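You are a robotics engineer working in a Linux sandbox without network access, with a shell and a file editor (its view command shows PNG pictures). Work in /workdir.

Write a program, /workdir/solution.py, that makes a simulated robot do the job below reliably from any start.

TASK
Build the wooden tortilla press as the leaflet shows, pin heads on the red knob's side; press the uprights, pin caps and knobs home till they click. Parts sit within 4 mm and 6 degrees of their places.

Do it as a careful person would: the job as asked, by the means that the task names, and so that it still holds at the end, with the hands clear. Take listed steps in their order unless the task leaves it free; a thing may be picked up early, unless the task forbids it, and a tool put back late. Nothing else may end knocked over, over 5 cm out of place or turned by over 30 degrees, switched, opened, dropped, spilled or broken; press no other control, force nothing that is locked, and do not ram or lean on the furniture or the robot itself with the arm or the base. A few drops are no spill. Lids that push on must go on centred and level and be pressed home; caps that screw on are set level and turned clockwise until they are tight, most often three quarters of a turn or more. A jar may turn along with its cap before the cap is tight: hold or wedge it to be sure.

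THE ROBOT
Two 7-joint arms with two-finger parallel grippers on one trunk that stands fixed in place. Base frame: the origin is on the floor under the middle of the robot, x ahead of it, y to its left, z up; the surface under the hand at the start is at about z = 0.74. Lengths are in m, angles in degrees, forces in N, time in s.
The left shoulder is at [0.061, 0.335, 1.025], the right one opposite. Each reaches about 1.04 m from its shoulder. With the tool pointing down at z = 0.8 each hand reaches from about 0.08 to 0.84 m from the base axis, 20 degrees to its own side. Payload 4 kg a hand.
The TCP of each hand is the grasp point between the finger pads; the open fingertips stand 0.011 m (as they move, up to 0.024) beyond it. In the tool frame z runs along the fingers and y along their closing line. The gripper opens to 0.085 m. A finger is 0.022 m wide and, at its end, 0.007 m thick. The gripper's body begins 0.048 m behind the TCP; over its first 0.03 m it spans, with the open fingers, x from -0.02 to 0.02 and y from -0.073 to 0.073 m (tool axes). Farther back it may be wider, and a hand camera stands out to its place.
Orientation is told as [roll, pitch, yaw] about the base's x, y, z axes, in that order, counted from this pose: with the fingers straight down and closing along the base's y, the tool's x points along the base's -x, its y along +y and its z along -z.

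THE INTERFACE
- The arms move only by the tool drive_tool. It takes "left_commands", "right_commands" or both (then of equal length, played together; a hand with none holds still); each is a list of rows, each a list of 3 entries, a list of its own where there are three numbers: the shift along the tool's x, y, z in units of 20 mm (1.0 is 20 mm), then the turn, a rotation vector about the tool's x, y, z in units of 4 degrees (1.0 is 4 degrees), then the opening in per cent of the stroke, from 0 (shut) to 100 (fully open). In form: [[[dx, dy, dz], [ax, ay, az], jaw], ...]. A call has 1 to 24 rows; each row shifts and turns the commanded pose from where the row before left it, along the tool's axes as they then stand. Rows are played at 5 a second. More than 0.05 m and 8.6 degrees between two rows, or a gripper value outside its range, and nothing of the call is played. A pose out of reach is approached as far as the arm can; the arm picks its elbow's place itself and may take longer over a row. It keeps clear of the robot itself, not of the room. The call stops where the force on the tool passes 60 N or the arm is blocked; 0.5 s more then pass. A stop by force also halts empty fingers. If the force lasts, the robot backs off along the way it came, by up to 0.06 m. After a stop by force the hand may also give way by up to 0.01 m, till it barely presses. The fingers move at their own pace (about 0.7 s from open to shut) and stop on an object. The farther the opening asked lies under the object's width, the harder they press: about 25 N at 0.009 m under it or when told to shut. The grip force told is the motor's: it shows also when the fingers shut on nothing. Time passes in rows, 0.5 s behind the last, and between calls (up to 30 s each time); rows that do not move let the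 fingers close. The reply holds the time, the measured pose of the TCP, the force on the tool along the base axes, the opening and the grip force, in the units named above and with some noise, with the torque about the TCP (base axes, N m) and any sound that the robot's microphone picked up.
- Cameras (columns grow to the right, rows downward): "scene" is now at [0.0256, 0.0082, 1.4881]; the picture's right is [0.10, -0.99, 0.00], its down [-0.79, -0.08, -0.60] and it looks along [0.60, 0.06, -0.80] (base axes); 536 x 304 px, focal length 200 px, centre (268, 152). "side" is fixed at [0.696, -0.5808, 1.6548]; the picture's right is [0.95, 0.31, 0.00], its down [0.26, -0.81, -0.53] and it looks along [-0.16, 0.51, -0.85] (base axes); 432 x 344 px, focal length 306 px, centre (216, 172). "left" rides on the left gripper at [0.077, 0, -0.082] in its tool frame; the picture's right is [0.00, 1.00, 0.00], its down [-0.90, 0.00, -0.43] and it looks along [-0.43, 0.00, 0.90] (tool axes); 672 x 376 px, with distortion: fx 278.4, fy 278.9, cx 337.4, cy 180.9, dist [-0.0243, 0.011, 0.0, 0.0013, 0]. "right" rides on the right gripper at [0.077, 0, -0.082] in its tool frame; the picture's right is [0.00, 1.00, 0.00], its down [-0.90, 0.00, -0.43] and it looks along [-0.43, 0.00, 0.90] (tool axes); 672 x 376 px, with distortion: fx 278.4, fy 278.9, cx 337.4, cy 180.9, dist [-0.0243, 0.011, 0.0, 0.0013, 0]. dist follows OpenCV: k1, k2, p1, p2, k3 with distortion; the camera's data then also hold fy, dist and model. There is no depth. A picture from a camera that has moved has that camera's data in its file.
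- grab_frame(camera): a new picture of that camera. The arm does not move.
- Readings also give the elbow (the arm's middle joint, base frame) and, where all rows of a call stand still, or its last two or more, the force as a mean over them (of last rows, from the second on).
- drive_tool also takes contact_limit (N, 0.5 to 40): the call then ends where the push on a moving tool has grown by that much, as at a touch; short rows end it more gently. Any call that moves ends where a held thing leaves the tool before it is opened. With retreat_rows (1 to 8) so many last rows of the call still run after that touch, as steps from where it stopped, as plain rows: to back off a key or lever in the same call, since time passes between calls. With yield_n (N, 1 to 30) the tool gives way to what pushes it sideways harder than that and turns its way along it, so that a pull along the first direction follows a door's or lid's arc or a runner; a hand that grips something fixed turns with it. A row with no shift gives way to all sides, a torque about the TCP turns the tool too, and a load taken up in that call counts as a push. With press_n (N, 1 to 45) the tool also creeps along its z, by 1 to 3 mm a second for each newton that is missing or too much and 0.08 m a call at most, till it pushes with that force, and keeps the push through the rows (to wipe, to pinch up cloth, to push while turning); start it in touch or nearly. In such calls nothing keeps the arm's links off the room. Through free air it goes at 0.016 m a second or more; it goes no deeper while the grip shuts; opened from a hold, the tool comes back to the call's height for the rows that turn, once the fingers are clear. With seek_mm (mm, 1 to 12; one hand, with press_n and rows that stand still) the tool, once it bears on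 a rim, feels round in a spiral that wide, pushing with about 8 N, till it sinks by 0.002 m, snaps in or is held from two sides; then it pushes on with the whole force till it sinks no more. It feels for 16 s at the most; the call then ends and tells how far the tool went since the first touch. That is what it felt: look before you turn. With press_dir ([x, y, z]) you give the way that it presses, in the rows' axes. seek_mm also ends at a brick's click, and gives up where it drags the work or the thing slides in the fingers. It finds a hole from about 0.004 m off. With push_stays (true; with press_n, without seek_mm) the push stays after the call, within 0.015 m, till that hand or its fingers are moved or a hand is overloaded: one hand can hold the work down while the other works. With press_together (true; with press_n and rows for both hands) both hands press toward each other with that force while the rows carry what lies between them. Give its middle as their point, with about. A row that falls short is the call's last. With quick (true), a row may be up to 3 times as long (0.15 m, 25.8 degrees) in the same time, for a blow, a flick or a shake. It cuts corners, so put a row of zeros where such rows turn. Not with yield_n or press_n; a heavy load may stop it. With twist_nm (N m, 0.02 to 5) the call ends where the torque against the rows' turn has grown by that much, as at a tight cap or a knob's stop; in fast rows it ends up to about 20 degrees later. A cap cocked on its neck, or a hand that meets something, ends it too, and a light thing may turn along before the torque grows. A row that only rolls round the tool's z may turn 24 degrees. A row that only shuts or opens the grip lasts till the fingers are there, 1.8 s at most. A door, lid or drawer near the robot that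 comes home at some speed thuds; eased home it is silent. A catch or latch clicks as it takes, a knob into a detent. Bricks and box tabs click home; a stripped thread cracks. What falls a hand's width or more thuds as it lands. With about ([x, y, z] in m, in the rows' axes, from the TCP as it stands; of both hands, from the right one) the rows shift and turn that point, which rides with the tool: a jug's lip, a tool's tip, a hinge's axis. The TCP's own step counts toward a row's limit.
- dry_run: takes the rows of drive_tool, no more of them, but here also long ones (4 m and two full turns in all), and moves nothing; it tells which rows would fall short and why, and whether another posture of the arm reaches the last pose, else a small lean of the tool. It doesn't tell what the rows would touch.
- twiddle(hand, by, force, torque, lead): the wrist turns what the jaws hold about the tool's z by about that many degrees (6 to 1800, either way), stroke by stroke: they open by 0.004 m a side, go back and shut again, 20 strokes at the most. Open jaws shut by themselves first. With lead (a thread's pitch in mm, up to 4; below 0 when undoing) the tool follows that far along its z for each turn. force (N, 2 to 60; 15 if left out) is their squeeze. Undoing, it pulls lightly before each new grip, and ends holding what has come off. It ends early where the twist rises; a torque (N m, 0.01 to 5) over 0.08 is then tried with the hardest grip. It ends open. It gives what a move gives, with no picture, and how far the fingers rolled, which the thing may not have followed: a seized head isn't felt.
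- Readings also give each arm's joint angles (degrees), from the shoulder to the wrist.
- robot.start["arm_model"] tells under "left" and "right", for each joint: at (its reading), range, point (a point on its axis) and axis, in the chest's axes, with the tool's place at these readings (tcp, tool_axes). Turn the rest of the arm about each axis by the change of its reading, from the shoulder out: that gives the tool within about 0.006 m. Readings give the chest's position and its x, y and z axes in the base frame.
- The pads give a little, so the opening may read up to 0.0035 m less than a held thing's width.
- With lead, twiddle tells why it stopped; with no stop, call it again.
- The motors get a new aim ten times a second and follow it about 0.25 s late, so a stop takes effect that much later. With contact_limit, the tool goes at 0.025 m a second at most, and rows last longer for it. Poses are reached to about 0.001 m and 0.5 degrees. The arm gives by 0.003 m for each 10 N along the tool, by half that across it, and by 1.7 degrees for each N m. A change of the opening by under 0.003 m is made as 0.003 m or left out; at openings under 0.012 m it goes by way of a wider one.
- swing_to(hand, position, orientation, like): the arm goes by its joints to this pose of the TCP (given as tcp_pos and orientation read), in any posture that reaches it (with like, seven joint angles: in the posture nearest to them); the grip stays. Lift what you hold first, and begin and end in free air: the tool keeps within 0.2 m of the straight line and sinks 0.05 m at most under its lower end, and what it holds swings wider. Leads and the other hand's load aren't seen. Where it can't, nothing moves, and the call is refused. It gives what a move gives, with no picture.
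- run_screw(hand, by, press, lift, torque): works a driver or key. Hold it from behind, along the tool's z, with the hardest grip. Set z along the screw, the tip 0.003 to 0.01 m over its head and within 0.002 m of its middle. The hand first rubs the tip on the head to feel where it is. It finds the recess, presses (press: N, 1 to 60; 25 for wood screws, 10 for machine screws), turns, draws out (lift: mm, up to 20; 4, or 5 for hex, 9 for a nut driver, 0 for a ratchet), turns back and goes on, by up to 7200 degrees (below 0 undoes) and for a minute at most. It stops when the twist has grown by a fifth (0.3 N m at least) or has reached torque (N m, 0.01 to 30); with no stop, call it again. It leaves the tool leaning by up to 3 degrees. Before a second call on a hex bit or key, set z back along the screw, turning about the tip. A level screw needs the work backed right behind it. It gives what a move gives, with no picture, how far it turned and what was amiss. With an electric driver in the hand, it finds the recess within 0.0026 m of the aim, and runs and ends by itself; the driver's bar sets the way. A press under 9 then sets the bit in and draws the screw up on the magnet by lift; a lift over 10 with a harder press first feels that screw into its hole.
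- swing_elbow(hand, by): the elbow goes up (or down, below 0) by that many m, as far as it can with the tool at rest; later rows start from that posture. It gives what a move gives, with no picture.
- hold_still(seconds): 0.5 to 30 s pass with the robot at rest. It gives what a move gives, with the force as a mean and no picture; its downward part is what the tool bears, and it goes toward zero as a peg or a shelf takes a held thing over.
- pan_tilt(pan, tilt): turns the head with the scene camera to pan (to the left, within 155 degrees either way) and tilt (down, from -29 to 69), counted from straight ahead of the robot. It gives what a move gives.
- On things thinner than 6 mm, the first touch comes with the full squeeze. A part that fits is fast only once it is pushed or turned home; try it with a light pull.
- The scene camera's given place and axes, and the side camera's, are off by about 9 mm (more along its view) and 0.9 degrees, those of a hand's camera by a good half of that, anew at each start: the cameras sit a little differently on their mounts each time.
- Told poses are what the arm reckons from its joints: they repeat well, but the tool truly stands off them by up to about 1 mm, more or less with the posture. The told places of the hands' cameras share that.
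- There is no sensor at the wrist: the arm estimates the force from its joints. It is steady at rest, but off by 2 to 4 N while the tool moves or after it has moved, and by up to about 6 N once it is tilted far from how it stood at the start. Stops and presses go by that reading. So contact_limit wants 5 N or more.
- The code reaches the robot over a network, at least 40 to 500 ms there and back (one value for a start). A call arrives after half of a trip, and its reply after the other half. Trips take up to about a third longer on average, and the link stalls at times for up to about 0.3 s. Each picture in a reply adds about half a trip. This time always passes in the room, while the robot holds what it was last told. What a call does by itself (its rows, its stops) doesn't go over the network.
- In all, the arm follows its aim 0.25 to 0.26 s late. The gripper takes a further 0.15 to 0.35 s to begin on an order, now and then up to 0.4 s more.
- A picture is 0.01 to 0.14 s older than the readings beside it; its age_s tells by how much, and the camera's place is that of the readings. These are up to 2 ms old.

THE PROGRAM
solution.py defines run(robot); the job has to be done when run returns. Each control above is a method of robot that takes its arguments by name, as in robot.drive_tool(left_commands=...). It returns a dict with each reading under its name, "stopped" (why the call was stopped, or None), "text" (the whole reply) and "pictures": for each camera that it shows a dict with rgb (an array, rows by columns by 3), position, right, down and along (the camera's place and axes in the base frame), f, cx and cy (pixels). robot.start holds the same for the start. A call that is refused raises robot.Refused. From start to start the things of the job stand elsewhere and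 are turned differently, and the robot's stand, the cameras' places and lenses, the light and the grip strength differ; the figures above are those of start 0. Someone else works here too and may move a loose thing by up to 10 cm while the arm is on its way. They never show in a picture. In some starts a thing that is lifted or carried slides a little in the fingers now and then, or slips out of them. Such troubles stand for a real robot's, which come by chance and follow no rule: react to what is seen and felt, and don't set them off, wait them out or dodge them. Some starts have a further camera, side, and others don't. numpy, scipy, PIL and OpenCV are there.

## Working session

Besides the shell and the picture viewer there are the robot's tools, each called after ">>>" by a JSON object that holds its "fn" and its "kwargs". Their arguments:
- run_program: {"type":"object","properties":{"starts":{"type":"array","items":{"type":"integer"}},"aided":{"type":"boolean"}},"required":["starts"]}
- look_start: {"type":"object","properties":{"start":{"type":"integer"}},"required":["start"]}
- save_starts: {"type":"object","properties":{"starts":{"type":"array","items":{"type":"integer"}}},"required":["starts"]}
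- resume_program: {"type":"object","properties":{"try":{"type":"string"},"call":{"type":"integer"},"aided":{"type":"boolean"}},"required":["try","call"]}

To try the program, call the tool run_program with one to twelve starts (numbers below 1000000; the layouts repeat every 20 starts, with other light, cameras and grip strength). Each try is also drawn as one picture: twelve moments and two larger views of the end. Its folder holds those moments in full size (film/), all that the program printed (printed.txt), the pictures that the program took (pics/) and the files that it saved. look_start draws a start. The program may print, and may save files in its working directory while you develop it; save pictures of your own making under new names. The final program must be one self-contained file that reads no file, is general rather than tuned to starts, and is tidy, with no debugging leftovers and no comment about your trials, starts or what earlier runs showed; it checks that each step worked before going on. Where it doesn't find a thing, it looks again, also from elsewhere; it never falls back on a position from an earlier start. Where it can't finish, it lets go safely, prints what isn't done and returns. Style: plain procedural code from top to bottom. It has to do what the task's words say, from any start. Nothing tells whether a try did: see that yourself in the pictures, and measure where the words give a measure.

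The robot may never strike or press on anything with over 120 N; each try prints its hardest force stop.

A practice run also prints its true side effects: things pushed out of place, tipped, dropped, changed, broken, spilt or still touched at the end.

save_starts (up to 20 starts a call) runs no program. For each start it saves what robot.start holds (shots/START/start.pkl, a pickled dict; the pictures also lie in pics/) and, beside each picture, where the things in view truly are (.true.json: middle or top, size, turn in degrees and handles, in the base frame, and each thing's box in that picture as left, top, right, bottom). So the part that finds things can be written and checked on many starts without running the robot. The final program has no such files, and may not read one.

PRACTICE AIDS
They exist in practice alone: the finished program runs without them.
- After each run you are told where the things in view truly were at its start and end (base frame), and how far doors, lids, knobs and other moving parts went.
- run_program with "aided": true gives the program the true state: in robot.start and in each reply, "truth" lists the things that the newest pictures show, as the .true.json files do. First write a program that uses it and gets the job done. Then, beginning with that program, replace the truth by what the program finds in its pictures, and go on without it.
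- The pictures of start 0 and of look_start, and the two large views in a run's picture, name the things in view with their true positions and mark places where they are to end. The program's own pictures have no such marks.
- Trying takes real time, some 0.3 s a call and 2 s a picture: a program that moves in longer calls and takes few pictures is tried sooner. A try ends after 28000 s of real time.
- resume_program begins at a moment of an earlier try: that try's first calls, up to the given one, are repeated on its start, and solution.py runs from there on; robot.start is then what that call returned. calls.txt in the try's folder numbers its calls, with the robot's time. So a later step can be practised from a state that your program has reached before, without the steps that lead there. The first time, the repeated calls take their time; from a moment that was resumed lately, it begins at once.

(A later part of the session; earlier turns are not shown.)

```bash
cd /workdir && cat p2_fit.py p3_find.py
```

```text
# ---------------------------------------------------------------- pictures and edge fitting

CAMERA_AXES = np.array([[0, 1, 0], [-0.9026, 0, -0.4305], [-0.4305, 0, 0.9026]]).T
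MOUNT = {hand: frame(CAMERA_AXES, (0.077, 0, -0.0811)) for hand in HANDS}
VIEW_SWAY = 0.0002


def make_view(hand, picture, tools, gaps):
    """A picture without lens distortion, with the places of both hands when it was taken."""
    lens = np.array([[picture["f"], 0, picture["cx"]], [0, picture.get("fy", picture["f"]), picture["cy"]], [0, 0, 1]])
    height, width = picture["rgb"].shape[:2]
    maps = cv2.initUndistortRectifyMap(lens, np.array(picture.get("dist", np.zeros(5)), float), None, lens,
                                       (width, height), cv2.CV_32FC1)
    rgb = cv2.remap(np.asarray(picture["rgb"], np.float32), *maps, cv2.INTER_CUBIC, borderMode=cv2.BORDER_REPLICATE)
    rgb = np.clip(rgb, 0, 255)
    red, green, blue = np.moveaxis(cv2.GaussianBlur(rgb, (0, 0), 0.6), 2, 0) + 15
    tones = np.dstack([np.sqrt((red + 2 * green + blue) / 400) * 2, 1.5 * np.log(red / green), 0.7 * np.log(blue / green)])
    return {"hand": hand, "lens": lens, "rgb": rgb, "tones": tones, "tools": tools, "gaps": gaps}


def camera(view):
    return view["tools"][view["hand"]] @ MOUNT[view["hand"]]


def project(view, points):
    """Pixels of points in the base frame, and the points in the camera's frame."""
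    local = carry(inv(camera(view)), points)
    return (local / np.maximum(local[..., 2:], 0.005)) @ view["lens"][:2].T, local


def inside(view, pixels, border):
    height, width = view["rgb"].shape[:2]
    return ((pixels > border) & (pixels < (width - 1 - border, height - 1 - border))).all(-1)


def hand_solids(view):
    if "hands" not in view:
        view["hands"] = [(view["tools"][hand], solid(points)) for hand in HANDS
                         for points in finger_bodies(view["gaps"][hand]) + HAND_BODIES[:1 if hand == view["hand"] else None]]
    return view["hands"]


def hidden(points, eye, bodies, grow):
    """Which points lie behind one of the placed solids, when these are grown by so much."""
    result = np.zeros(len(points), bool)
    rays = unit(points - eye)
    for pose, body in bodies:
        towards = carry(pose, body["middle"]) - eye
        near = np.flatnonzero(~result & (towards @ towards - (rays @ towards) ** 2 < (body["radius"] + abs(grow)) ** 2))
        if len(near):
            normals = body["planes"][:, :3] @ pose[:3, :3].T
            offsets = body["planes"][:, 3] - normals @ pose[:3, 3] - grow
            here, there = points[near] @ normals.T + offsets, eye @ normals.T + offsets
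            cut = here / np.where(np.abs(here - there) < 1e-12, 1e-12, here - there)
            enter = np.where(here > 0, np.where(there > 0, np.inf, cut), 0).max(1)
            result[near] = enter < np.where((there > 0) & (here <= 0), cut, 1).min(1)
    return result


def placed_solids(poses, names):
    return [(poses[name], body) for name in names for body in shape(name)["solids"]]


def visible_edges(view, name, poses):
    """Indices of the part's edge samples that the view shows."""
    part, eye = shape(name), camera(view)[:3, 3]
    towards = unit(carry(inv(poses[name]), eye) - part["at"])
    one, two = (part["n1"] * towards).sum(1), (part["n2"] * towards).sum(1)
    outline = one * two < 0
    index = np.flatnonzero(outline | (part["sharp"] & (np.minimum(one, two) > 0.2)))
    points = carry(poses[name], part["at"][index])
    pixels, local = project(view, points)
    keep = inside(view, pixels, 5) & (local[:, 2] > 0.03)
    index, points = index[keep], points[keep]
    keep = ~hidden(points, eye, placed_solids(poses, [n for n in poses if n != "leaflet" or n == name]), -0.0003)
    index, points = index[keep], points[keep]
    return index[~hidden(points, eye, hand_solids(view), 0.0012)]


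def match_edges(view, points, along, reach):
    """Looks across each edge for the picture's edge: its offset in pixels, its strength, and
    how that offset changes as the point moves."""
    pixels, local = project(view, points)
    tangent = unit(project(view, points + 0.0005 * along)[0] - pixels)
    normal = tangent @ [[0, 1], [-1, 0]]
    steps = np.arange(-reach - 1.5, reach + 1.51, 0.5)
    profile = 0
    for side in (-1, 0, 1):
        spots = pixels[:, None] + steps[:, None] * normal[:, None] + side * tangent[:, None]
        profile = profile + cv2.remap(view["tones"], spots.astype(np.float32), None, cv2.INTER_LINEAR,
                                      borderMode=cv2.BORDER_REPLICATE) / 3
    slope = np.linalg.norm(profile[:, 4:] + profile[:, 3:-1] - profile[:, 1:-3] - profile[:, :-4], axis=2) / 3
    steps, before, here, after = steps[3:-3], slope[:, :-2], slope[:, 1:-1], slope[:, 2:]
    peaks = np.where((here >= before) & (here > after), here, 0)
    best = np.arange(len(points)), np.argmax(peaks * np.exp(-(steps / reach) ** 2), axis=1)
    fine = 0.25 * (before - after)[best] / np.minimum((before - 2 * here + after)[best], -1e-6)
    scaled = normal * np.diag(view["lens"])[:2] / local[:, 2:]
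    change = np.column_stack([scaled, -(scaled * local[:, :2]).sum(1) / local[:, 2]]) @ camera(view)[:3, :3].T
    return steps[best[1]] + np.clip(fine, -0.5, 0.5), peaks[best], change


def freedom(shifts, degrees, axes=np.eye(3)):
    """The twists that a fit may use, each as large as its expected error."""
    twists = np.zeros((6, 6))
    twists[:3, :3], twists[3:, 3:] = axes * shifts, axes * np.radians(degrees)
    return twists


def fit(views, poses, groups, reaches=(5, 4, 3, 2, 2, 1.5), mounts=None):
    """Moves each group of parts, given as (names, freedom), until its edges lie on those of the
    pictures. With mounts (a freedom), the cameras' seats on the hands are corrected too.
    Returns the new poses and, for each group, how many edge points were found and how many sought."""
    poses = dict(poses)
    size = 6 * len(groups) + 12 + 3 * len(views)
    total, shown = np.zeros(size), {}
    for step, reach in enumerate(reaches):
        system, pull = np.eye(size), -total
        found = np.zeros((len(groups), 2))
        pivots = [carry(poses[names[0]], shape(names[0])["middle"]) for names, _ in groups]
        for v, view in enumerate(views):
            lens_pose = camera(view)
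            seat, sway = 6 * (len(groups) + HANDS.index(view["hand"])), 6 * len(groups) + 12 + 3 * v
            for g, (names, free) in enumerate(groups):
                for name in names:
                    if step % 2 == 0:
                        shown[v, name] = visible_edges(view, name, poses)
                    index = shown[v, name]
                    if len(index) == 0:
                        continue
                    points = carry(poses[name], shape(name)["at"][index])
                    offset, strength, change = match_edges(view, points, shape(name)["along"][index] @ poses[name][:3, :3].T, reach)
                    rows = np.zeros((len(index), size))
                    rows[:, 6 * g:6 * g + 6] = np.hstack([change, np.cross(points - pivots[g], change)]) @ free
                    if mounts is not None:
                        local = change @ lens_pose[:3, :3]
                        rows[:, seat:seat + 6] = -np.hstack([local, np.cross(carry(inv(lens_pose), points), local)]) @ mounts
                    rows[:, sway:sway + 3] = change * VIEW_SWAY
                    offset = offset - rows[:, sway:sway + 3] @ total[sway:sway + 3]
                    weight = np.clip((strength - 0.015) / 0.06, 0, 1) / (1 + (offset / (0.3 * reach)) ** 2) / reach ** 2
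                    system += rows.T @ (rows * weight[:, None])
                    pull = pull + rows.T @ (weight * offset)
                    found[g] += np.sum((strength > 0.03) & (np.abs(offset) < 1)), len(index)
        change = np.linalg.solve(system, pull)
        total += change
        for g, (names, free) in enumerate(groups):
            for name in names:
                poses[name] = twisted(poses[name], free @ change[6 * g:6 * g + 6], pivots[g])
        for k, hand in enumerate(HANDS if mounts is not None else ()):
            seat = 6 * (len(groups) + k)
            MOUNT[hand] = MOUNT[hand] @ twisted(np.eye(4), mounts @ change[seat:seat + 6], np.zeros(3))
    return poses, found


# ---------------------------------------------------------------- finding parts

# Shades of each material, as middle and spread of log(r / g), log(r * b / g ** 2) and log(g),
# all counted from the table's own green.
SHADES = {
    "table": [((0.01, 0.01, -0.1), (0.035, 0.035, 0.35)), ((0.07, 0.12, 0.2), (0.025, 0.04, 0.15))],
    "wood": [((0.52, 0.34, -0.45), (0.06, 0.07, 0.3)), ((0.36, 0.40, 0.0), (0.06, 0.045, 0.2))],
    "dark": [((0.45, 0.38, -1.0), (0.06, 0.06, 0.22)), ((0.36, 0.38, -0.7), (0.05, 0.04, 0.15))],
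    "pale": [((0.31, 0.17, 0.05), (0.04, 0.04, 0.25))],
    "white": [((0.16, 0.28, 0.3), (0.035, 0.03, 0.22))],
    "brass": [((0.44, -0.32, -0.3), (0.07, 0.12, 0.35)), ((0.2, -0.05, 0.5), (0.07, 0.1, 0.17))],
    "steel": [((0.19, 0.29, -0.1), (0.04, 0.04, 0.4))],
    "red": [((1.1, 1.08, -0.8), (0.17, 0.16, 0.4))],
    "green": [((-0.52, -0.92, -0.15), (0.12, 0.2, 0.35))],
}
MATERIALS = list(SHADES)
SEARCH_CORNER, SEARCH_SIZE = np.array([0.15, -0.75]), np.array([0.95, 1.55])
SOCKETS = [shift(x, SOCKET_Y, 0) for x in SOCKET_X]
PIN_HOLES = [shift(x, -0.005, -0.022) for x in SOCKET_X[2:]]
RESTING = {"cheek": (turn(EY, 90), turn(EX, 90), np.eye(4)), "post": (turn(EY, 90), turn(EX, 90), np.eye(4)),
           "cap": (np.eye(4), turn(EX, 90), turn(EX, 180)),
           "red knob": (np.eye(4), turn(EX, 78), turn(EX, 180)), "green knob": (np.eye(4), turn(EX, 65), turn(EX, 180)),
           "long pin": (turn(EX, 86),), "short pin": (turn(EX, 85),)}
ROUND = ("cap", "red knob", "green knob", "long pin", "short pin")
FLOORED = ("base", "block", "board", "leaflet")
GREEN = {}      # hand: the table's colour as its camera last saw it


def likeness(view):
    """For each material, how well each pixel suits it, from 0 to 1."""
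    if "likeness" not in view:
        logs = np.log(cv2.GaussianBlur(view["rgb"], (0, 0), 0.8) + 8)
        tint = np.dstack([logs[..., 0] - logs[..., 1], logs[..., 0] + logs[..., 2] - 2 * logs[..., 1], logs[..., 1]])
        green = tint[(tint[..., 0] < -0.05) & (tint[..., 0] > -0.35) & (tint[..., 1] < -0.12) & (tint[..., 2] > 3.9)]
        if len(green) > 0.06 * tint[..., 0].size or view["hand"] not in GREEN:
            GREEN[view["hand"]] = np.median(green, axis=0) if len(green) else np.median(tint, axis=(0, 1))
        tint -= GREEN[view["hand"]]
        off = [np.min([(((tint - np.float32(middle)) / np.float32(spread)) ** 2).sum(2) for middle, spread in shades], axis=0)
               for shades in SHADES.values()]
        view["likeness"] = (1 / (1 + (np.array(off) / 10) ** 2)).astype(np.float16)
    return view["likeness"]


def paint(canvas, view, corners, value):
    pixels, local = project(view, corners)
    if local[:, 2].max() > 0.02:
        cv2.fillConvexPoly(canvas, cv2.convexHull(np.clip(pixels, -9999, 9999).round().astype(np.int32)), value)


def expected(view, poses, level=9.0):
    """The material that each pixel should show, as far as things are known; -1 where it tells nothing,
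    as on the hands and on things above the level."""
    canvas = np.full(view["rgb"].shape[:2], -1 if "outline" in TABLE else 0, np.int16)
    if "outline" in TABLE:
        outline = TABLE["outline"]
        rim = np.linspace(outline, np.roll(outline, 1, axis=0), 30).reshape(-1, 3)
        ahead = project(view, rim)[1][:, 2] > 0.03
        if ahead.any():
            paint(canvas, view, rim[ahead], 0)
    for height, name in sorted((carry(pose, shape(n)["middle"])[2] * (n != "leaflet"), n) for n, pose in poses.items()):
        value = -1 if name == "leaflet" or height > level else MATERIALS.index(shape(name)["colour"])
        for body in shape(name)["solids"]:
            paint(canvas, view, carry(poses[name], body["corners"]), value)
    for pose, body in hand_solids(view):
        paint(canvas, view, carry(pose, body["corners"]), -1)
    return canvas


def evidence(view, colour, poses, level=9.0):
    """For each pixel, how much better the colour explains it than what is known; and whether it tells at all."""
    known, like = expected(view, poses, level), likeness(view)
    lead = like[MATERIALS.index(colour)].astype(np.float32) - np.take_along_axis(like, np.maximum(known, 0)[None], 0)[0]
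    return np.dstack([lead * (known >= 0), known >= 0]).astype(np.float32)


def from_above(views, maps, corner, cells, cell, levels):
    """The mean of the views' maps over a level grid, taken at each of the heights."""
    total = 0
    for view, image in zip(views, maps):
        lens = view["lens"] @ inv(camera(view))[:3]
        for z in levels:
            warp = lens @ [[0, cell, corner[0]], [cell, 0, corner[1]], [0, 0, z], [0, 0, 1]]
            ahead = warp[2, 0] * np.arange(cells[1]) + warp[2, 1] * np.arange(cells[0])[:, None] + warp[2, 2] > 0.03
            total = total + ahead[..., None] * cv2.warpPerspective(image, warp, (cells[1], cells[0]),
                                                                   flags=cv2.INTER_LINEAR | cv2.WARP_INVERSE_MAP)
    return total[..., 0] / (total[..., 1] + 0.3 * len(levels))


def find_table(views):
    """Notes the outline of the green top."""
    TABLE.pop("outline", None)
    maps = [np.dstack([likeness(view)[0] * (expected(view, {}) == 0), expected(view, {}) == 0]).astype(np.float32) for view in views]
    green = from_above(views, maps, SEARCH_CORNER, (SEARCH_SIZE / 0.004).astype(int), 0.004, [TABLE["z"]]) > 0.4
    green = cv2.morphologyEx(green.astype(np.uint8), cv2.MORPH_OPEN, np.ones((5, 5)))
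    hull = cv2.convexHull(np.argwhere(green).astype(np.int32))[:, 0] * 0.004 + SEARCH_CORNER
    TABLE["outline"] = np.column_stack([hull, np.full(len(hull), TABLE["z"])])


def footprint(name, pose, cell):
    """A template of what the part covers from above, about its middle, with a rim that counts against it."""
    half = int(np.linalg.norm(shape(name)["size"]) / 2 / cell) + 4
    mask = np.zeros((2 * half + 1, 2 * half + 1), np.uint8)
    for body in shape(name)["solids"]:
        cells = ((body["corners"] - shape(name)["middle"]) @ pose[:2, :3].T / cell + half)[:, ::-1]
        cv2.fillConvexPoly(mask, cv2.convexHull((cells * 16).round().astype(np.int32)), 1, shift=4)
    return (1.3 * mask - 0.3 * cv2.dilate(mask, np.ones((5, 5)))).astype(np.float32) / mask.sum()


def patches(views, maps, zone):
    """The boxes around the largest spots where the colour shows, within the zone."""
    cells = np.ceil((zone[1] - zone[0]) / 0.005).astype(int)
    lead = np.max([from_above(views, maps, zone[0], cells, 0.005, [TABLE["z"] + z]) for z in (0.012, 0.04)], axis=0)
    spots = (cv2.blur(lead.astype(np.float32), (2, 2)) > 0.17).astype(np.uint8)
    count, labels, boxes, _ = cv2.connectedComponentsWithStats(cv2.dilate(spots, np.ones((9, 9))))
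    weights = np.bincount(labels.ravel(), (spots * lead).ravel(), count)
    return [zone[0] + 0.005 * np.array([[i, j], [i + rows, j + columns]])
            for j, i, columns, rows, _ in boxes[1:][np.argsort(-weights[1:])[:4]]]


def guesses(name, views, maps, top, zone, count):
    """Poses in which the part would rest on something and cover the most of its colour."""
    part, found = shape(name), []
    cell = 0.005 if part["size"][:2].min() > 0.1 else 0.0025
    for corner, far in [zone] if name in FLOORED else patches(views, maps, zone):
        cells = np.ceil((far - corner) / cell).astype(int)
        spots = corner + cell * np.indices(cells).transpose(1, 2, 0)
        support = cv2.medianBlur(height_at(top, spots), 5)
        for rest in RESTING.get(kind(name), [np.eye(4)]):
            corners = (part["corners"] - part["middle"]) @ rest[:3, :3].T
            under, height = -corners[:, 2].min(), np.ptp(corners[:, 2])
            plain = kind(name) in ROUND and abs(rest[2, 2]) > 0.99
            yaws = np.linspace(0, 360, 1 if plain else 2 * int(np.clip(np.ptp(corners[:, :2]) * 200, 12, 45)), endpoint=False)
            yaws = yaws[np.abs(yaws - 270) < 45] if name == "leaflet" else yaws
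            turned = [turn(EZ, yaw) @ rest for yaw in yaws]
            for level in TABLE["z"] + np.array([0.002, 0.03, 0.06]):
                carried = np.abs(support - level) < 0.015
                if not carried.any():
                    continue
                shares = np.array([0.0] if name == "leaflet" else [0.3] if name == "plate" else [0.3, 0.6, 0.9])
                lead = from_above(views, maps, corner, cells, cell, level + height * shares).astype(np.float32)
                scores = carried * np.array([cv2.filter2D(lead, -1, footprint(name, pose, cell), borderType=cv2.BORDER_CONSTANT)
                                             for pose in turned])
                for _ in range(count):
                    k, i, j = np.unravel_index(scores.argmax(), scores.shape)
                    place = frame(at=np.append(spots[i, j], support[i, j] + under))
                    found.append((scores[k, i, j] * np.sqrt(np.prod(np.ptp(corners[:, :2], axis=0))),
                                  place @ turned[k] @ frame(at=-part["middle"])))
                    scores[np.abs((yaws - yaws[k] + 180) % 360 - 180) < 22, max(i - 4, 0):i + 5, max(j - 4, 0):j + 5] = 0
    found.sort(key=lambda f: -f[0])
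    return [pose for score, pose in found[:2 * count] if score > 0.3 * max(found[0][0], 0.002)]


def seats(name, poses):
    """Poses in which the part would stand in the socket block."""
    if "block" not in poses:
        return []
    if name in PIN_SHAFT:
        return [poses["block"] @ hole @ shift(0, 0, PIN_SHAFT[name]) for hole in PIN_HOLES]
    return [poses["block"] @ socket for socket in SOCKETS] if kind(name) in ("cheek", "post") else []


def coverage(name, pose, views, maps):
    """The mean evidence for the part's colour inside its outline."""
    total = np.zeros(2)
    for view, image in zip(views, maps):
        mask = np.zeros(image.shape[:2], np.uint8)
        for body in shape(name)["solids"]:
            paint(mask, view, carry(pose, body["corners"]), 1)
        total += image[mask > 0].sum(0)
    return total[0] / (total[1] + 30)


def slack(name, pose):
    """How far a part that was found by its colour may yet have to move."""
    if name == "lever":
        return freedom((0.004, 0.005, 0.002), (1, 5, 2), pose[:3, :3])
    if name in FLOORED:
        return freedom((0.005, 0.005, 0), (0, 0, 3))
    if name == "plate":
        return freedom((0.005, 0.005, 0.001), (0.3, 0.3, 3))
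    return freedom((0.004, 0.004, 0.001), (1.5, 1.5, 8))


def with_riders(name, pose):
    """The part's pose, and for the base those of all that is built on it."""
    return {name: pose, **{rider: pose @ seat for rider, seat in BUILT.items() if name == "base"}}


def judge(name, pose, views, maps, poses, reaches, free=None):
    """Fits the part from this pose on; returns how well it then suits the pictures, its name and the pose."""
    group = with_riders(name, pose)
    fitted, ((hits, count),) = fit(views, {**poses, **group}, [(list(group), slack(name, pose) if free is None else free)], reaches)
    quality = hits / max(count, 1) * hits / (hits + 10)
    if shape(name)["colour"] != "steel":    # steel mirrors what is around it
        quality *= np.clip(0.4 + 2 * coverage(name, fitted[name], views, maps), 0, 1)
    return quality, name, fitted[name]


def search(names, views, poses, zone, reaches=(5, 4, 3, 2, 1.5, 1.5), count=8):
    """The best find of any one of the named parts within the zone: its quality, name and pose."""
    finds, top = [(0, None, None)], heights({} if names[0] in FLOORED else poses)
    for name in {kind(n): n for n in names[::-1]}.values():
        maps = [evidence(view, shape(name)["colour"], poses) for view in views]
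        finds += [judge(name, pose, views, maps, poses, reaches) for pose in seats(name, poses)]
        if name not in PIN_SHAFT or max(find[0] for find in finds) < 0.6:
            for pose in guesses(name, views, maps, top, zone, count):
                quality, _, pose = (1, name, pose) if name == "leaflet" else judge(name, pose, views, maps, poses, reaches)
                finds.append((quality * (0.75 if shape(name)["colour"] != "dark" and pose[2, 2] < 0.9 else 1), name, pose))
    return max(finds, key=lambda find: find[0])


def refit(name, views, poses, starts, free=None):
    """The quality and the pose of the part's best fit from any of these poses on."""
    others = {n: pose for n, pose in poses.items() if n not in with_riders(name, starts[0])}
    maps = [evidence(view, shape(name)["colour"], others, carry(starts[0], shape(name)["middle"])[2] + 0.002) for view in views]
    fits = [judge(name, pose, views, maps, others, reaches, free)
            for pose in starts for reaches in ((4, 3, 2, 1.5, 1.5), (10, 7, 5, 3, 2, 1.5, 1.5))]
    return max(fits, key=lambda f: f[0])[::2]


def look_alikes(name, pose):
    """The pose, and those that the part's outline can hardly be told from."""
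    middle = carry(pose, shape(name)["middle"])
    return [frame(at=middle) @ turn(EZ, yaw) @ frame(at=-middle) @ pose @ turn(EY, roll)
            for yaw in (0, 180) for roll in ((0, 90, -90) if name == "lever" else (0,))]
```

```bash
cd /workdir && cat p4_arm.py p5_a_plan.py
```

```text
# ---------------------------------------------------------------- what is known

NOW = {}        # the robot and its latest readings
ARM = {}        # each arm's joints
PARTS = {}      # the pose of every part that is not in a hand
HELD = {}       # hand: (part, its pose in the tool frame)
BUILT = {}      # the parts on the base, and their poses in its frame
TABLE = {"z": 0.74}


def need(condition, trouble):
    if not condition:
        raise RuntimeError(trouble)


def act(control, **arguments):
    NOW.update(getattr(NOW["robot"], control)(**arguments))
    NOW["clicked"] = NOW.get("clicked") or any(line.startswith("heard") and ("snap" in line or "click" in line)
                                               for line in NOW["text"].splitlines())
    return NOW


def tool(hand):
    rotation = Rotation.from_euler("xyz", NOW[hand + "_orientation"], degrees=True).as_matrix()
    return frame(rotation @ TOOL_DOWN, NOW[hand + "_tcp_pos"])


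def gap(hand):
    return NOW[hand + "_finger_gap"]


def joints(hand):
    return np.radians(NOW[hand + "_joint angles"])


def world():
    return {**PARTS, **{name: tool(hand) @ grip for hand, (name, grip) in HELD.items()}}


def snap(hand):
    drive(hand, [], rest=1)
    picture = act("grab_frame", camera=hand)["pictures"][hand]
    tools = {h: tool(h) for h in HANDS}
    axes = np.array([picture["right"], picture["down"], picture["along"]]).T
    tools[hand][:3, :3] = Rotation.from_matrix(axes @ CAMERA_AXES.T).as_matrix()
    return make_view(hand, picture, tools, {h: gap(h) for h in HANDS})


# ---------------------------------------------------------------- the arms' joints

UPPER_ARM, FOREARM, WRIST = 0.4208, 0.3143, 0.3095
SWIVELS = np.radians(np.arange(-40, 81, 10))


def load_arms(start):
    chest = frame(np.array(start["chest axes"]).T, start["chest position"])
    for hand in HANDS:
        told = start["arm_model"][hand]
        point, axis = carry(chest, np.array(told["point"])), unit(np.array(told["axis"]) @ chest[:3, :3].T)
        ARM[hand] = {"at": np.radians(told["at"]), "range": np.radians(told["range"]), "point": point, "axis": axis,
                     "tool": chest @ frame(np.array(told["tool_axes"]).T, told["tcp"]),
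                     "shoulder": np.append(point[0, :2], point[1, 2]), "sense": np.sign(axis[0, 2]),
                     "side": 1 if hand == "left" else -1}


def forward(hand, angles):
    """For rows of joint angles: the tool's rotation and place, each joint's axis and place."""
    arm, axes, points = ARM[hand], [], []
    rotation, offset = np.tile(np.eye(3), (len(angles), 1, 1)), 0
    for j in range(7):
        axes.append(rotation @ arm["axis"][j])
        points.append(rotation @ arm["point"][j] + offset)
        rotation = rotation @ Rotation.from_rotvec(np.outer(angles[:, j] - arm["at"][j], arm["axis"][j])).as_matrix()
        offset = points[-1] - rotation @ arm["point"][j]
    return rotation @ arm["tool"][:3, :3], rotation @ arm["tool"][:3, 3] + offset, np.stack(axes, 1), np.stack(points, 1)


def follow(hand, angles, paths):
    """The joint angles along each path, with the least joint motion, as the robot moves them."""
    track = []
    for goal in paths.transpose(1, 0, 2, 3):
        for _ in range(3):
            rotation, place, axes, points = forward(hand, angles)
            error = np.hstack([goal[:, :3, 3] - place, rotvec(goal[:, :3, :3] @ rotation.transpose(0, 2, 1))])
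            jacobian = np.concatenate([np.cross(axes, place[:, None] - points), axes], axis=2)
            step = jacobian @ np.linalg.solve(jacobian.transpose(0, 2, 1) @ jacobian + 2e-5 * np.eye(6), error[..., None])
            angles = angles + np.clip(step[..., 0], -0.4, 0.4)
        track.append(np.where(np.abs(error).max(1, keepdims=True) < 0.003, angles, 9.0))
    return np.stack(track, 1)


def strain(hand, angles):
    """A cost for joints near their ends; infinite where they pass them."""
    low, high = ARM[hand]["range"].T
    margin = np.degrees(np.minimum(angles - low, high - angles)) - (0, 15, 0, 8, 0, 0, 0)
    cost = (np.maximum(0, 1 - margin / (20, 20, 20, 20, 20, 12, 20)) ** 2).sum(-1)
    return np.where(margin.min(-1) > 2, cost, np.inf)


def postures(hand, poses):
    """Joint angles that reach each pose, for every swivel of the elbow and both ways of the wrist, and their costs."""
    def angle(a, b, about):
        return np.arctan2((np.cross(a, b) * about).sum(-1), (a * b).sum(-1))

    arm = ARM[hand]
    along, across = poses[:, None, :3, 2], poses[:, None, :3, 1]
    line = poses[:, None, :3, 3] - WRIST * along - arm["shoulder"]
    span = np.linalg.norm(line, axis=-1, keepdims=True)
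    ahead = (span ** 2 + UPPER_ARM ** 2 - FOREARM ** 2) / (2 * span)
    outward = unit(np.cross(EZ, line))
    bulge = np.cos(SWIVELS)[:, None] * np.cross(unit(line), outward) + np.sin(SWIVELS)[:, None] * outward * arm["side"]
    upper = unit(ahead * unit(line) + np.sqrt(np.maximum(UPPER_ARM ** 2 - ahead ** 2, 1e-8)) * bulge)
    fore = unit(line - UPPER_ARM * upper)
    shoulder, elbow, wrist = unit(np.cross(EZ, upper)), unit(np.cross(upper, fore)), unit(np.cross(fore, along))
    angles = np.stack([angle(EY, shoulder, EZ) * arm["sense"], angle(EZ, upper, shoulder),
                       -angle(shoulder, elbow, upper) * arm["sense"], angle(upper, fore, elbow),
                       -angle(elbow, wrist, fore) * arm["sense"], angle(fore, along, wrist),
                       -angle(wrist, -across, along) * arm["sense"]], axis=-1)
    flipped = angles * (1, 1, 1, 1, 1, -1, 1) - np.pi * np.sign(angles) * (0, 0, 0, 0, 1, 0, 1)
    angles = np.concatenate([angles, flipped], axis=1)
    awkward = 0.25 * (np.tile(SWIVELS, 2) - 0.3) ** 2 + 0.3 * (angles[..., 5] < 0) + np.exp(-(angles[..., 5] / 0.3) ** 2)
    return angles, np.where(span[..., 0] < UPPER_ARM + FOREARM, strain(hand, angles) + awkward, np.inf)


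# ---------------------------------------------------------------- free space

CELL, MAP_CORNER, MAP_CELLS = 0.0015, np.array([0.0, -0.9]), (800, 1200)
MARGINS = (0.0015, 0.0045, 0.009, 0.018)
CLOUDS = {}


def heights(poses):
    """The height of the table and of the given parts, over a grid."""
    top = np.full(MAP_CELLS, TABLE["z"], np.float32)
    for pose, body in placed_solids(poses, poses):
        cells = (carry(pose, body["corners"])[:, :2] - MAP_CORNER) / CELL
        (i0, j0), (i1, j1) = np.clip([cells.min(0), cells.max(0) + 2], 0, MAP_CELLS).astype(int)
        x, y = np.arange(i0, i1)[:, None] * CELL + MAP_CORNER[0], np.arange(j0, j1) * CELL + MAP_CORNER[1]
        low, high = np.full((i1 - i0, j1 - j0), -9.0), np.full((i1 - i0, j1 - j0), 9.0)
        for plane in body["planes"] @ inv(pose):
            level = -(plane[0] * x + plane[1] * y + plane[3]) / (plane[2] if abs(plane[2]) > 1e-6 else 1e-6)
            low, high = (np.maximum(low, level), high) if plane[2] < -1e-6 else (low, np.minimum(high, level))
        top[i0:i1, j0:j1] = np.maximum(top[i0:i1, j0:j1], np.where(high >= low, high, 0))
    return top


def height_at(top, points):
    i, j = (np.clip((points[..., k] - MAP_CORNER[k]) / CELL + 0.5, 0, MAP_CELLS[k] - 1).astype(np.int32) for k in (0, 1))
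    return top[i, j]


def ground(without=(), extra=None):
    """Height maps of what stands about, widened by each of the margins."""
    top = heights({**{name: pose for name, pose in PARTS.items() if name not in without}, **(extra or {})})
    if "board" in PARTS:
        i, j = ((PARTS["board"][:2, 3] + (-0.08, 0.22) - MAP_CORNER) / CELL).astype(int)
        top[i:, j:] = np.maximum(top[i:, j:], TABLE["z"] + 0.22)    # other people's things, beside the parts board
    maps = []
    for before, margin in zip((0,) + MARGINS, MARGINS):
        width = 2 * round((margin - before) / CELL) + 1
        top = cv2.dilate(top, cv2.getStructuringElement(cv2.MORPH_ELLIPSE, (width, width)))
        maps.append(top)
    return maps


def hand_cloud(opening):
    """Points on the fingers, and on the rest of the hand, in the tool frame."""
    key = round(opening, 3)
    if key not in CLOUDS:
        fingers = [solid(points) for points in finger_bodies(key)]
        CLOUDS[key] = skin(fingers[:4], 0.003), np.vstack([skin(fingers[4:], 0.008), HAND_SKIN])
    return CLOUDS[key]


def part_cloud(name):
    if kind(name) not in CLOUDS:
        CLOUDS[kind(name)] = skin(shape(name)["solids"], 0.008 if kind(name) == "plate" else 0.004)
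    return CLOUDS[kind(name)]


HAND_SKIN = skin([solid(points) for points in HAND_BODIES], 0.012)


def headroom(top, poses, cloud):
    """For each pose, how far the cloud's lowest point is over the height map."""
    result = np.zeros(len(poses))
    for k in range(0, len(poses), 200):
        some = poses[k:k + 200].astype(np.float32)
        points = (some[:, :3, :3] @ cloud.T.astype(np.float32) + some[:, :3, 3:]).transpose(0, 2, 1)
        result[k:k + 200] = (points[..., 2] - height_at(top, points)).min(1)
    return result


def crowding(maps, poses, opening):
    """A cost for a hand that comes near to things; infinite where it would touch them."""
    fingers, body = hand_cloud(opening)
    cost, alive = np.full(len(poses), np.inf), np.arange(len(poses))
    for level, price in enumerate((1.2, 0.4, 0.0)):
        alive = alive[headroom(maps[level + 1], poses[alive], body) > 0.003 + 0.003 * level]
        alive = alive[headroom(maps[level], poses[alive], fingers) > 0.0007]
        cost[alive] = price
    return cost


def limb(tool_poses, elbows):
    """Balls that cover a hand and its forearm: their middles for each pose, and their radii."""
    balls = np.array([[0, 0, 0, 0.03], [0, 0.035, -0.06, 0.042], [0, -0.035, -0.06, 0.042], [0.08, 0, -0.1, 0.027],
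                      [0.05, 0, -0.156, 0.055]] + [[0, 0, -z, 0.052] for z in np.linspace(0.11, WRIST, 5)])
    hand = balls[:, :3] @ tool_poses[:, :3, :3].transpose(0, 2, 1) + tool_poses[:, None, :3, 3]
    forearm = hand[:, -1:] + np.linspace(0.2, 1, 5)[:, None] * (elbows[:, None] - hand[:, -1:])
    return np.hstack([hand, forearm]), np.append(balls[:, 3], np.full(5, 0.055))


def arms_apart(one, other):
    (a, a_radius), (b, b_radius) = one, other
    return (np.linalg.norm(a[:, :, None] - b[:, None], axis=-1) - a_radius[:, None] - b_radius).min((1, 2))


def resting_limb(hand):
    return limb(tool(hand)[None], np.array([NOW[hand + "_elbow"]]))


# ---------------------------------------------------------------- moving

def line(a, b, step=0.04, degrees=8.0):
    """Poses from a (left out) to b."""
    distance, angle = apart(a, b)
    shares = np.linspace(0, 1, int(max(distance / step, angle / degrees)) + 2)[1:]
    about = rotvec(a[:3, :3].T @ b[:3, :3])
    return [frame(a[:3, :3] @ Rotation.from_rotvec(about * s).as_matrix(), a[:3, 3] + (b[:3, 3] - a[:3, 3]) * s) for s in shares]


def chain(poses, step=0.04):
    return [poses[0]] + [pose for a, b in zip(poses, poses[1:]) for pose in line(a, b, step)]


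def rows_along(start, path, jaw):
    return [[list(a[:3, :3].T @ (b[:3, 3] - a[:3, 3]) / 0.02), list(np.degrees(rotvec(a[:3, :3].T @ b[:3, :3])) / 4), jaw]
            for a, b in zip([start] + list(path), path)]


def jaw(hand):
    return NOW.get(hand + " jaw", 100.0)


def drive(hand, path, rest=0, **options):
    """Plays the path, and so many still rows behind it; tells whether it ran to its end."""
    rows = rows_along(tool(hand), list(path), jaw(hand)) + [[[0, 0, 0], [0, 0, 0], jaw(hand)]] * rest
    for k in range(0, len(rows), 24):
        if act("drive_tool", **{hand + "_commands": rows[k:k + 24]}, **options)["stopped"]:
            return False
    return True


def slide(hand, goal, step=0.03, **options):
    return drive(hand, line(tool(hand), goal, step), **options)


def settle(hand, goal):
    """Takes up the last millimetre that friction and load leave."""
    for _ in range(3):
        distance, angle = apart(tool(hand), goal)
        if distance < 0.0004 and angle < 0.3:
            break
        slide(hand, goal, rest=2)


def set_jaws(hand, opening):
    NOW[hand + " jaw"] = float(np.clip(opening / STROKE * 100, 0, 100))
    drive(hand, [], rest=3)


def within_reach(hand, pose, span):
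    """The pose, drawn in towards the shoulder as far as the arm's length asks."""
    out = pose[:3, 3] - WRIST * pose[:3, 2] - ARM[hand]["shoulder"]
    flat = np.linalg.norm(out[:2])
    return moved(pose, out * (1, 1, 0) * min(0, np.sqrt(max(span ** 2 - out[2] ** 2, 0.1)) / flat - 1))


def flight(hand, a, b, long_way, maps, cloud):
    """A path from a to b that rises clear of everything, rolling the tool the short or the long way round."""
    lean = np.cross(a[:3, 2], b[:3, 2])
    lean = unit(lean) * np.arctan2(np.linalg.norm(lean), a[:3, 2] @ b[:3, 2])
    roll = rotvec(a[:3, :3].T @ Rotation.from_rotvec(-lean).as_matrix() @ b[:3, :3])[2]
    roll -= long_way * np.copysign(2 * np.pi, roll)
    count = int(max(apart(a, b)[0] / 0.035, np.degrees(np.hypot(roll, np.linalg.norm(lean))) / 7.5)) + 2
    level = [frame(Rotation.from_rotvec(lean * s).as_matrix() @ a[:3, :3] @ turn(EZ, np.degrees(roll) * s)[:3, :3],
                   a[:3, 3] + (b[:3, 3] - a[:3, 3]) * s) for s in np.linspace(0, 1, count)]
    span = max([0.705] + [np.linalg.norm(p[:3, 3] - WRIST * p[:3, 2] - ARM[hand]["shoulder"]) for p in (a, b)])
    for lift in np.arange(0, 0.33, 0.02):
        floor = min(a[2, 3], b[2, 3]) + lift
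        raised = [within_reach(hand, moved(p, EZ * max(0, floor - p[2, 3])), span) for p in level]
        if headroom(maps[-1], np.array(raised), cloud).min() > 0.022:
            path = [a] + raised[:1] * 2 * bool(lift) + raised[1:] + raised[-1:] * bool(lift) + [b]
            return chain(path, 0.045)[1:]
    return None


def path_cost(hand, angles, path, work):
    """What it costs the arm to play the path, and the work behind it, from these joint angles."""
    poses = np.array(list(path) + list(work))
    track = follow(hand, angles[None], poses[None])[0]
    costs = strain(hand, track)
    if not np.isfinite(costs).all():
        return np.inf
    elbows = forward(hand, track)[3][:, 3]
    room = arms_apart(limb(poses, elbows), resting_limb(OTHER[hand]))
    if room.min() < min(0.012, room[0] - 0.002) or elbows[:, 2].min() < TABLE["z"] + 0.24:
        return np.inf
    singular = np.exp(-(track[len(path):, 5] / 0.25) ** 2).max()
    return costs[len(path):].max() + 0.3 * costs.max() + singular + 0.006 * len(path)


def passes_dry_run(hand, path):
    kept = [path[k] for k in np.unique(np.linspace(0, len(path) - 1, 24).round().astype(int))]
    try:
        reply = NOW["robot"].dry_run(**{hand + "_commands": rows_along(tool(hand), kept, jaw(hand))})
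    except NOW["robot"].Refused:
        return False
    return hand + " hand would fall short" not in reply


def station(hand, pose):
    """The pose's orientation, high up before the arm's own shoulder, where it can swing freely."""
    return frame(pose[:3, :3], np.array([0.42, 0.30 * ARM[hand]["side"], TABLE["z"] + 0.35]) + 0.17 * pose[:3, 2] * (1, 1, 0))
< truncated lines 328-367 >
...    drive(hand, path, rest=1)
                distance, angle = apart(tool(hand), work[0])
                return distance < 0.008 and angle < 3
        if not (may_swing and np.isfinite(best) and swing(hand, work, maps, cloud, np.inf)):
            break
    return False


def park(hand):
    place = np.array([0.26, 0.56 * ARM[hand]["side"], TABLE["z"] + 0.31])
    if np.linalg.norm(tool(hand)[:3, 3] - place) > 0.03:
        poses = np.array([frame(at=place) @ turn(EZ, yaw) @ frame(TOOL_DOWN) for yaw in range(0, 360, 30)])
        go_to_best(hand, poses, np.zeros(len(poses)))


def go_to_best(hand, poses, costs):
    """Goes to one of the poses: a cheap one that suits the arm and isn't far from how it stands."""
    maps = ground()
    angles, prices = postures(hand, poses)
    costs = costs + (prices + 0.12 * np.abs(angles - joints(hand)).sum(-1)).min(1)
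    order = np.array([k for k in np.argsort(costs)[:300] if np.isfinite(costs[k])], int)
    order = order[headroom(maps[-1], poses[order], np.vstack(hand_cloud(gap(hand)))) > 0.015]
    order = order[arms_apart(limb(poses[order], poses[order, :3, 3] - WRIST * poses[order, :3, 2]), resting_limb(OTHER[hand])) > 0.03]
    return any(go(hand, [poses[k]], maps) for k in order[:4])


def view_poses(hand, target, distance, direction=-EZ):
    """Tool poses from which the camera sees the target, clear of the fingers, and how far each is off the direction."""
    rays = unit(np.array([direction + tilt * (np.cos(a) * EX + np.sin(a) * EY) for tilt in (0.2, 0.45, 0.8)
                          for a in np.radians(np.arange(0, 360, 45))] + [direction]))
    poses, costs = [], []
    for row in (-0.3, -0.1, 0.1):
        sight = MOUNT[hand][:3, :3] @ unit(np.array([0, row, 1]))
        for ray in rays:
            aligned = frame(Rotation.align_vectors([ray], [sight])[0].as_matrix())
            for roll in range(0, 360, 30):
                poses.append(frame(at=target - distance * ray) @ turn(ray, roll) @ aligned @ frame(at=-MOUNT[hand][:3, 3]))
                costs.append(6 * (1 - ray @ unit(direction)) + abs(row + 0.1))
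    return np.array(poses), np.array(costs)


def look(hand, target, distance, direction=-EZ):
    """A picture of the target from about that distance and direction, or None if the arm can't get there."""
    if not go_to_best(hand, *view_poses(hand, target, distance, direction)):
        return None
    return snap(hand)


# ---------------------------------------------------------------- choosing grasps

LEANS = (0, 15, 30, 38, 45, 52, 60, 75, 90)
HOVER = 0.05
LAYOVER = 1.0   # the cost of laying a part down to take it anew
PICK_ROOM = ((0.007, 0.0), (0.004, 0.4), (0.0025, 0.9))     # room beside each finger, and its cost
RELEASE_ROOM = ((0.004, 0.0), (0.002, 0.3))


def pinches(width, centre, across, leans, floors=((),), price=0.0):
    """Grasps in the part's frame. The pads meet the centre, the tool comes down the part's z and leans
    about the closing line. The fingertips are lifted clear of each set of floors: (normal, level)."""
    grasps = []
    for lean in leans:
        along = turn(across, lean)[:3, :3] @ -EZ
        for planes in floors:
            tip, lifted = np.array(centre) + 0.009 * along, 0.0
            for normal, level in planes:
                lift = max(0.0, level + 0.0018 + 0.011 * abs(np.cross(across, along) @ normal) - tip @ normal)
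                tip, lifted = tip + lift * normal, lifted + lift
            for closing in (across, -across):
                pose = frame(np.column_stack([np.cross(closing, along), closing, along]), tip - tip_reach(width) * along)
                if not any(np.allclose(pose, grasp["pose"]) for grasp in grasps):
                    grasps.append({"pose": pose, "width": width, "price": price + 30 * lifted})
    return grasps


def upright_grasps(levels):
    shoulder, face, edge = (EZ, 0), (EX, -0.009), (-EY, -0.018)
    grasps = []
    for z, price in levels:
        grasps += pinches(0.036, (0, 0, z), EY, LEANS + (110, 130), ((shoulder,), (shoulder, face)), price)
        grasps += pinches(0.018, (0, 0, z + 0.005), EX, LEANS + (110,), ((shoulder,), (shoulder, edge)), price)
    return grasps


def round_grasps(width, z, top, floor):
    side = (EX, -width / 2)
    return (pinches(width, (0, 0, z), EY, LEANS, (floor, floor + (side,)))
            + pinches(width, (0, 0, z), EY, (110, 135) if floor else (105,), ((side, (-EZ, -top)),)))


def beam_grasps(width, centre, floor, price=0.0):
    """Grasps across a bar along y; those that turn the camera towards the part's hole cost less."""
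    grasps = pinches(width, centre, EX, (-30, -15, 0, 15, 30), (((EZ, floor),),), price)
    for grasp in grasps:
        grasp["price"] += 0.4 * (grasp["pose"][1, 0] * (centre[1] - 0.04) > 0) + 0.5 * abs(grasp["pose"][1, 2])
    return grasps


GRASPS = {
    "base": [grasp for x, y in ((CHEEK_X, SLOT_Y), (POST_X, -SLOT_Y)) for grasp in pinches(2 * x - 0.0126, (0, y, 0.005), EX, (0,))],
    "cheek": upright_grasps([(0.014, 0)]),
    "post": upright_grasps([(0.035, 0), (0.054, 0.1), (0.014, 0.3)]),
    "plate": beam_grasps(0.022, (0, 0.012, 0.034), 0.021),
    "lever": beam_grasps(0.024, (0, 0.075, 0), -0.011) + beam_grasps(0.024, (0, 0.12, 0), -0.011, 0.3)
    + beam_grasps(0.024, (0, 0.17, 0), -0.011, 0.8),
    "long pin": round_grasps(0.022, 0.006, PIN_HEAD, ()),
    "short pin": round_grasps(0.022, 0.006, PIN_HEAD, ()),
    "cap": round_grasps(0.022, 0.008, CAP_HEIGHT, ((EZ, 0),)),
    "red knob": round_grasps(0.028, 0.020, 0.0275, ((EZ, 0),)),
    "green knob": round_grasps(0.0416, 0.024, 0.0355, ((EZ, 0),)),
}


def twins(name):
    """The turns that leave the part looking the same."""
    count = 24 if kind(name) in ROUND else 2 if kind(name) in ("cheek", "post") else 1
    return np.array([turn(EZ, 360 * k / count) for k in range(count)])


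def rate(hand, stops, widths, rooms, maps):
    """What it costs the hand to be at each column of tool poses in turn, and the opening to use there."""
    costs, openings = np.where(stops[0][:, 2, 2] < -0.1, 0.0, np.inf), widths.copy()
    for poses in stops + [shift(0, 0, HOVER) @ stops[0]]:
        alive = np.flatnonzero(np.isfinite(costs))
        if len(alive):
            costs[alive] = np.maximum(costs[alive], postures(hand, poses[alive])[1].min(1))
    for width in np.unique(widths):
        alive = np.flatnonzero(np.isfinite(costs) & (widths == width))
        shut = np.max([crowding(maps, poses[alive], width) for poses in stops], axis=0)
        costs[alive[np.isinf(shut)]] = np.inf
        alive, shut = alive[np.isfinite(shut)], shut[np.isfinite(shut)]
        spread = np.array([np.maximum(shut, crowding(maps, stops[-1][alive], width + 2 * room)) + price for room, price in rooms])
        costs[alive] += spread.min(0)
        openings[alive] += 2 * np.array(rooms)[spread.argmin(0), 0]
    return costs, openings


def holds(hand, name, grasps, courses, rooms, maps):
    """For each grasp, its best tool poses along the part's course: cost, tool poses and opening.
    A course is a list of the part's poses; there is one for each grasp."""
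    turns, offsets = twins(name), np.array([grasp["pose"] for grasp in grasps])
    stops = [(stop[:, None] @ turns @ offsets[:, None]).reshape(-1, 4, 4) for stop in np.swapaxes(courses, 0, 1)]
    costs, openings = rate(hand, stops, np.repeat([grasp["width"] for grasp in grasps], len(turns)), rooms, maps)
    best = costs.reshape(len(grasps), -1).argmin(1) + len(turns) * np.arange(len(grasps))
    return costs[best], np.swapaxes(stops, 0, 1)[best], openings[best]


def at_rest(hand, name, grasps, pose, rooms, maps):
    return holds(hand, name, grasps, np.array([[pose]] * len(grasps)), rooms, maps)


def travel(name):
    """How far the part moves along its z from the first touch till it is home."""
    return PIN_SHAFT.get(name, {"cheek": TENON, "post": TENON, "plate": 0.034, "lever": 0.031, "cap": 0.013}.get(kind(name), PEG_HEIGHT))


def course(name, grasp, goal):
    """Where the part waits before its place, and how far in the fingers can take it."""
    lowest = carry(grasp["pose"], hand_cloud(grasp["width"])[0])[:, 2].min()
    short = max(0.0, 0.004 - lowest) if abs(goal[2, 2]) < 0.5 else 0.0
    return [goal @ shift(0, 0, travel(name) + 0.005), goal @ shift(0, 0, short)]


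def at_goal(hand, name, grasps, goal, maps):
    return holds(hand, name, grasps, np.array([course(name, grasp, goal) for grasp in grasps]), RELEASE_ROOM, maps)


def pokes(hand, face, maps, most=90, by=(0, 0, 0)):
    """Poses in which the shut fingertips touch the face's origin to push along its -z, best first, and their costs.
    The tool leans by so many degrees at most, and has room to move sideways by the given shift."""
    poses, prices, tip = [], [], tip_reach(0.0)
    for lean in [lean for lean in (0, 20, 30, 45, 60, 75, 90) if lean <= most]:
        for side in (1, -1):
            touch = np.array([side * 0.011 * (lean > 0), 0, tip - 0.005 * (lean == 90)])
            for roll in range(0, 360, 15):
                poses.append(face @ turn(EZ, roll) @ turn(EY, 180 - side * lean) @ frame(at=-touch))
                prices.append(0.004 * lean)
    poses = np.array(poses)
    stops = [frame(at=face[:3, 2] * out + share * np.array(by)) @ poses for out, share in ((0.015, 0), (0.004, 0.5), (0.004, 1), (0.004, 0))]
    costs = rate(hand, stops, np.zeros(len(poses)), ((0, 0),), maps)[0] + prices
    order = np.argsort(costs)[:np.isfinite(costs).sum()]
    return poses[order], costs[order]


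def open_spots(name, maps, count=7):
    """Level places with much room about them, well inside the table and within both arms' reach."""
    top = cv2.resize(maps[0], None, fx=0.3, fy=0.3, interpolation=cv2.INTER_NEAREST)
    spots = MAP_CORNER + CELL / 0.3 * np.indices(top.shape).transpose(1, 2, 0)
    on_table = np.zeros(top.shape, np.uint8)
    cv2.fillConvexPoly(on_table, ((TABLE["outline"][:, :2] - MAP_CORNER) / CELL * 0.3)[:, ::-1].astype(np.int32), 1)
    radius = np.linalg.norm(shape(name)["size"][:2] if name in ("plate", "lever") else shape(name)["size"]) / 2 + 0.008
    found = []
    for level in [TABLE["z"]] + [PARTS[n][2, 3] for n in ("base", "block", "board") if n in PARTS]:
        flat = cv2.distanceTransform(on_table * (np.abs(top - level) < 0.002), cv2.DIST_L2, 5) * CELL / 0.3
        free = cv2.distanceTransform(on_table * (top < level + 0.008), cv2.DIST_L2, 5) * CELL / 0.3
        away = np.linalg.norm((spots - (0.5, 0.0)) * (1, 0.7), axis=2)
        found.append((np.where(flat > radius, np.minimum(free, 0.12) + np.minimum(flat, radius + 0.02) - 0.3 * away, -9), level))
    places = []
    for _ in range(count):
        score, level = max(found, key=lambda f: f[0].max())
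        spot = spots[np.unravel_index(score.argmax(), score.shape)]
        if score.max() > -9:
            places.append(np.append(spot, level))
        for score, _ in found:
            score[np.linalg.norm(spots - spot, axis=2) < 0.08] = -9
    return places


def layovers(name, maps):
    """Poses in which the part may be laid down, to be taken anew."""
    part, poses = shape(name), []
    rests = RESTING.get(kind(name), [np.eye(4)])[:2]
    for spot in open_spots(name, maps):
        for rest in rests:
            under = -((part["corners"] - part["middle"]) @ rest[2, :3]).min()
            for yaw in [0] if kind(name) in ROUND and rest[2, 2] > 0.99 else range(0, 360, 30):
                poses.append(frame(at=spot + under * EZ) @ turn(EZ, yaw) @ rest @ frame(at=-part["middle"]))
    return poses


def plan(name, goal, extra):
    """The cheapest way to get the part to its goal: cost, hand, grasp, its tool pose and opening, and the pose
    at which to lay the part down first, if any. Extra holds a further cost for each hand that might place it."""
    maps, grasps = ground([name]), GRASPS[kind(name)]
    prices = np.array([grasp["price"] for grasp in grasps])
    picks = {hand: at_rest(hand, name, grasps, PARTS[name], PICK_ROOM, maps) for hand in HANDS}
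    starts = {hand: picks[hand][0] + prices for hand in HANDS}
    ends = {hand: at_goal(hand, name, grasps, goal, maps)[0] + prices + extra[hand] for hand in HANDS}

    def option(hand, costs, layover=None):
        k = costs.argmin()
        return {"cost": costs[k], "name": name, "hand": hand, "grasp": grasps[k], "tool": picks[hand][1][k, 0],
                "opening": picks[hand][2][k], "layover": layover}

    def resting_costs(hand, costs, pose, rooms):
        """The costs, with that of having each grasp at the pose added."""
        usable = np.flatnonzero(np.isfinite(costs))
        total = np.full(len(grasps), np.inf)
        if len(usable):
            total[usable] = costs[usable] + at_rest(hand, name, [grasps[k] for k in usable], pose, rooms, maps)[0]
        return total

    best = min((option(hand, picks[hand][0] + ends[hand]) for hand in HANDS), key=lambda o: o["cost"])
    least = LAYOVER + min(costs.min() for costs in starts.values()) + min(costs.min() for costs in ends.values())
    for pose in layovers(name, maps) if least + 0.5 < best["cost"] else ():
        onward = min(resting_costs(hand, ends[hand], pose, PICK_ROOM[:2]).min() for hand in HANDS)
        for hand in HANDS if LAYOVER + onward < best["cost"] else ():
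            costs = resting_costs(hand, starts[hand], pose, RELEASE_ROOM) + LAYOVER + onward
            best = min(best, option(hand, costs, pose), key=lambda o: o["cost"])
        if best["cost"] < least + 0.5:
            break
    return best


def clear_slides(name, shifts):
    """Those of the shifts along which the part can slide over the table without meeting anything."""
    top, part = heights({n: pose for n, pose in PARTS.items() if n not in with_riders(name, PARTS[name])}), shape(name)
    inner = part["middle"] + (part_cloud(name) - part["middle"]) * (1 - 0.003 / part["size"])
    cloud, outline = carry(PARTS[name], inner), np.float32(TABLE["outline"][:, :2])
    edge = np.linalg.norm(part["size"]) / 2
    return [by for by in shifts
            if headroom(top, np.array([frame(at=by * s + 0.002 * EZ) for s in np.linspace(0.1, 1, 12)]), cloud).min() > 0
            and cv2.pointPolygonTest(outline, tuple((cloud.mean(0) + by)[:2]), True) > edge]


def best_slide(name):
    """The cost and the shift of the best slide that takes the part to where it can be grasped."""
    maps, grasps, best = ground([name]), GRASPS[kind(name)], (np.inf, None)
    prices = np.array([grasp["price"] for grasp in grasps])
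    for length in (0.025, 0.045, 0.07, 0.10, 0.14, 0.19):
        for by in clear_slides(name, [np.append(way, 0) for way in circle(length)]) if 12 * length < best[0] else ():
            cost = 12 * length + min((at_rest(hand, name, grasps, moved(PARTS[name], by), PICK_ROOM[:1], maps)[0] + prices).min()
                                     for hand in HANDS)
            best = min(best, (cost, by), key=lambda b: b[0])
    return best
```

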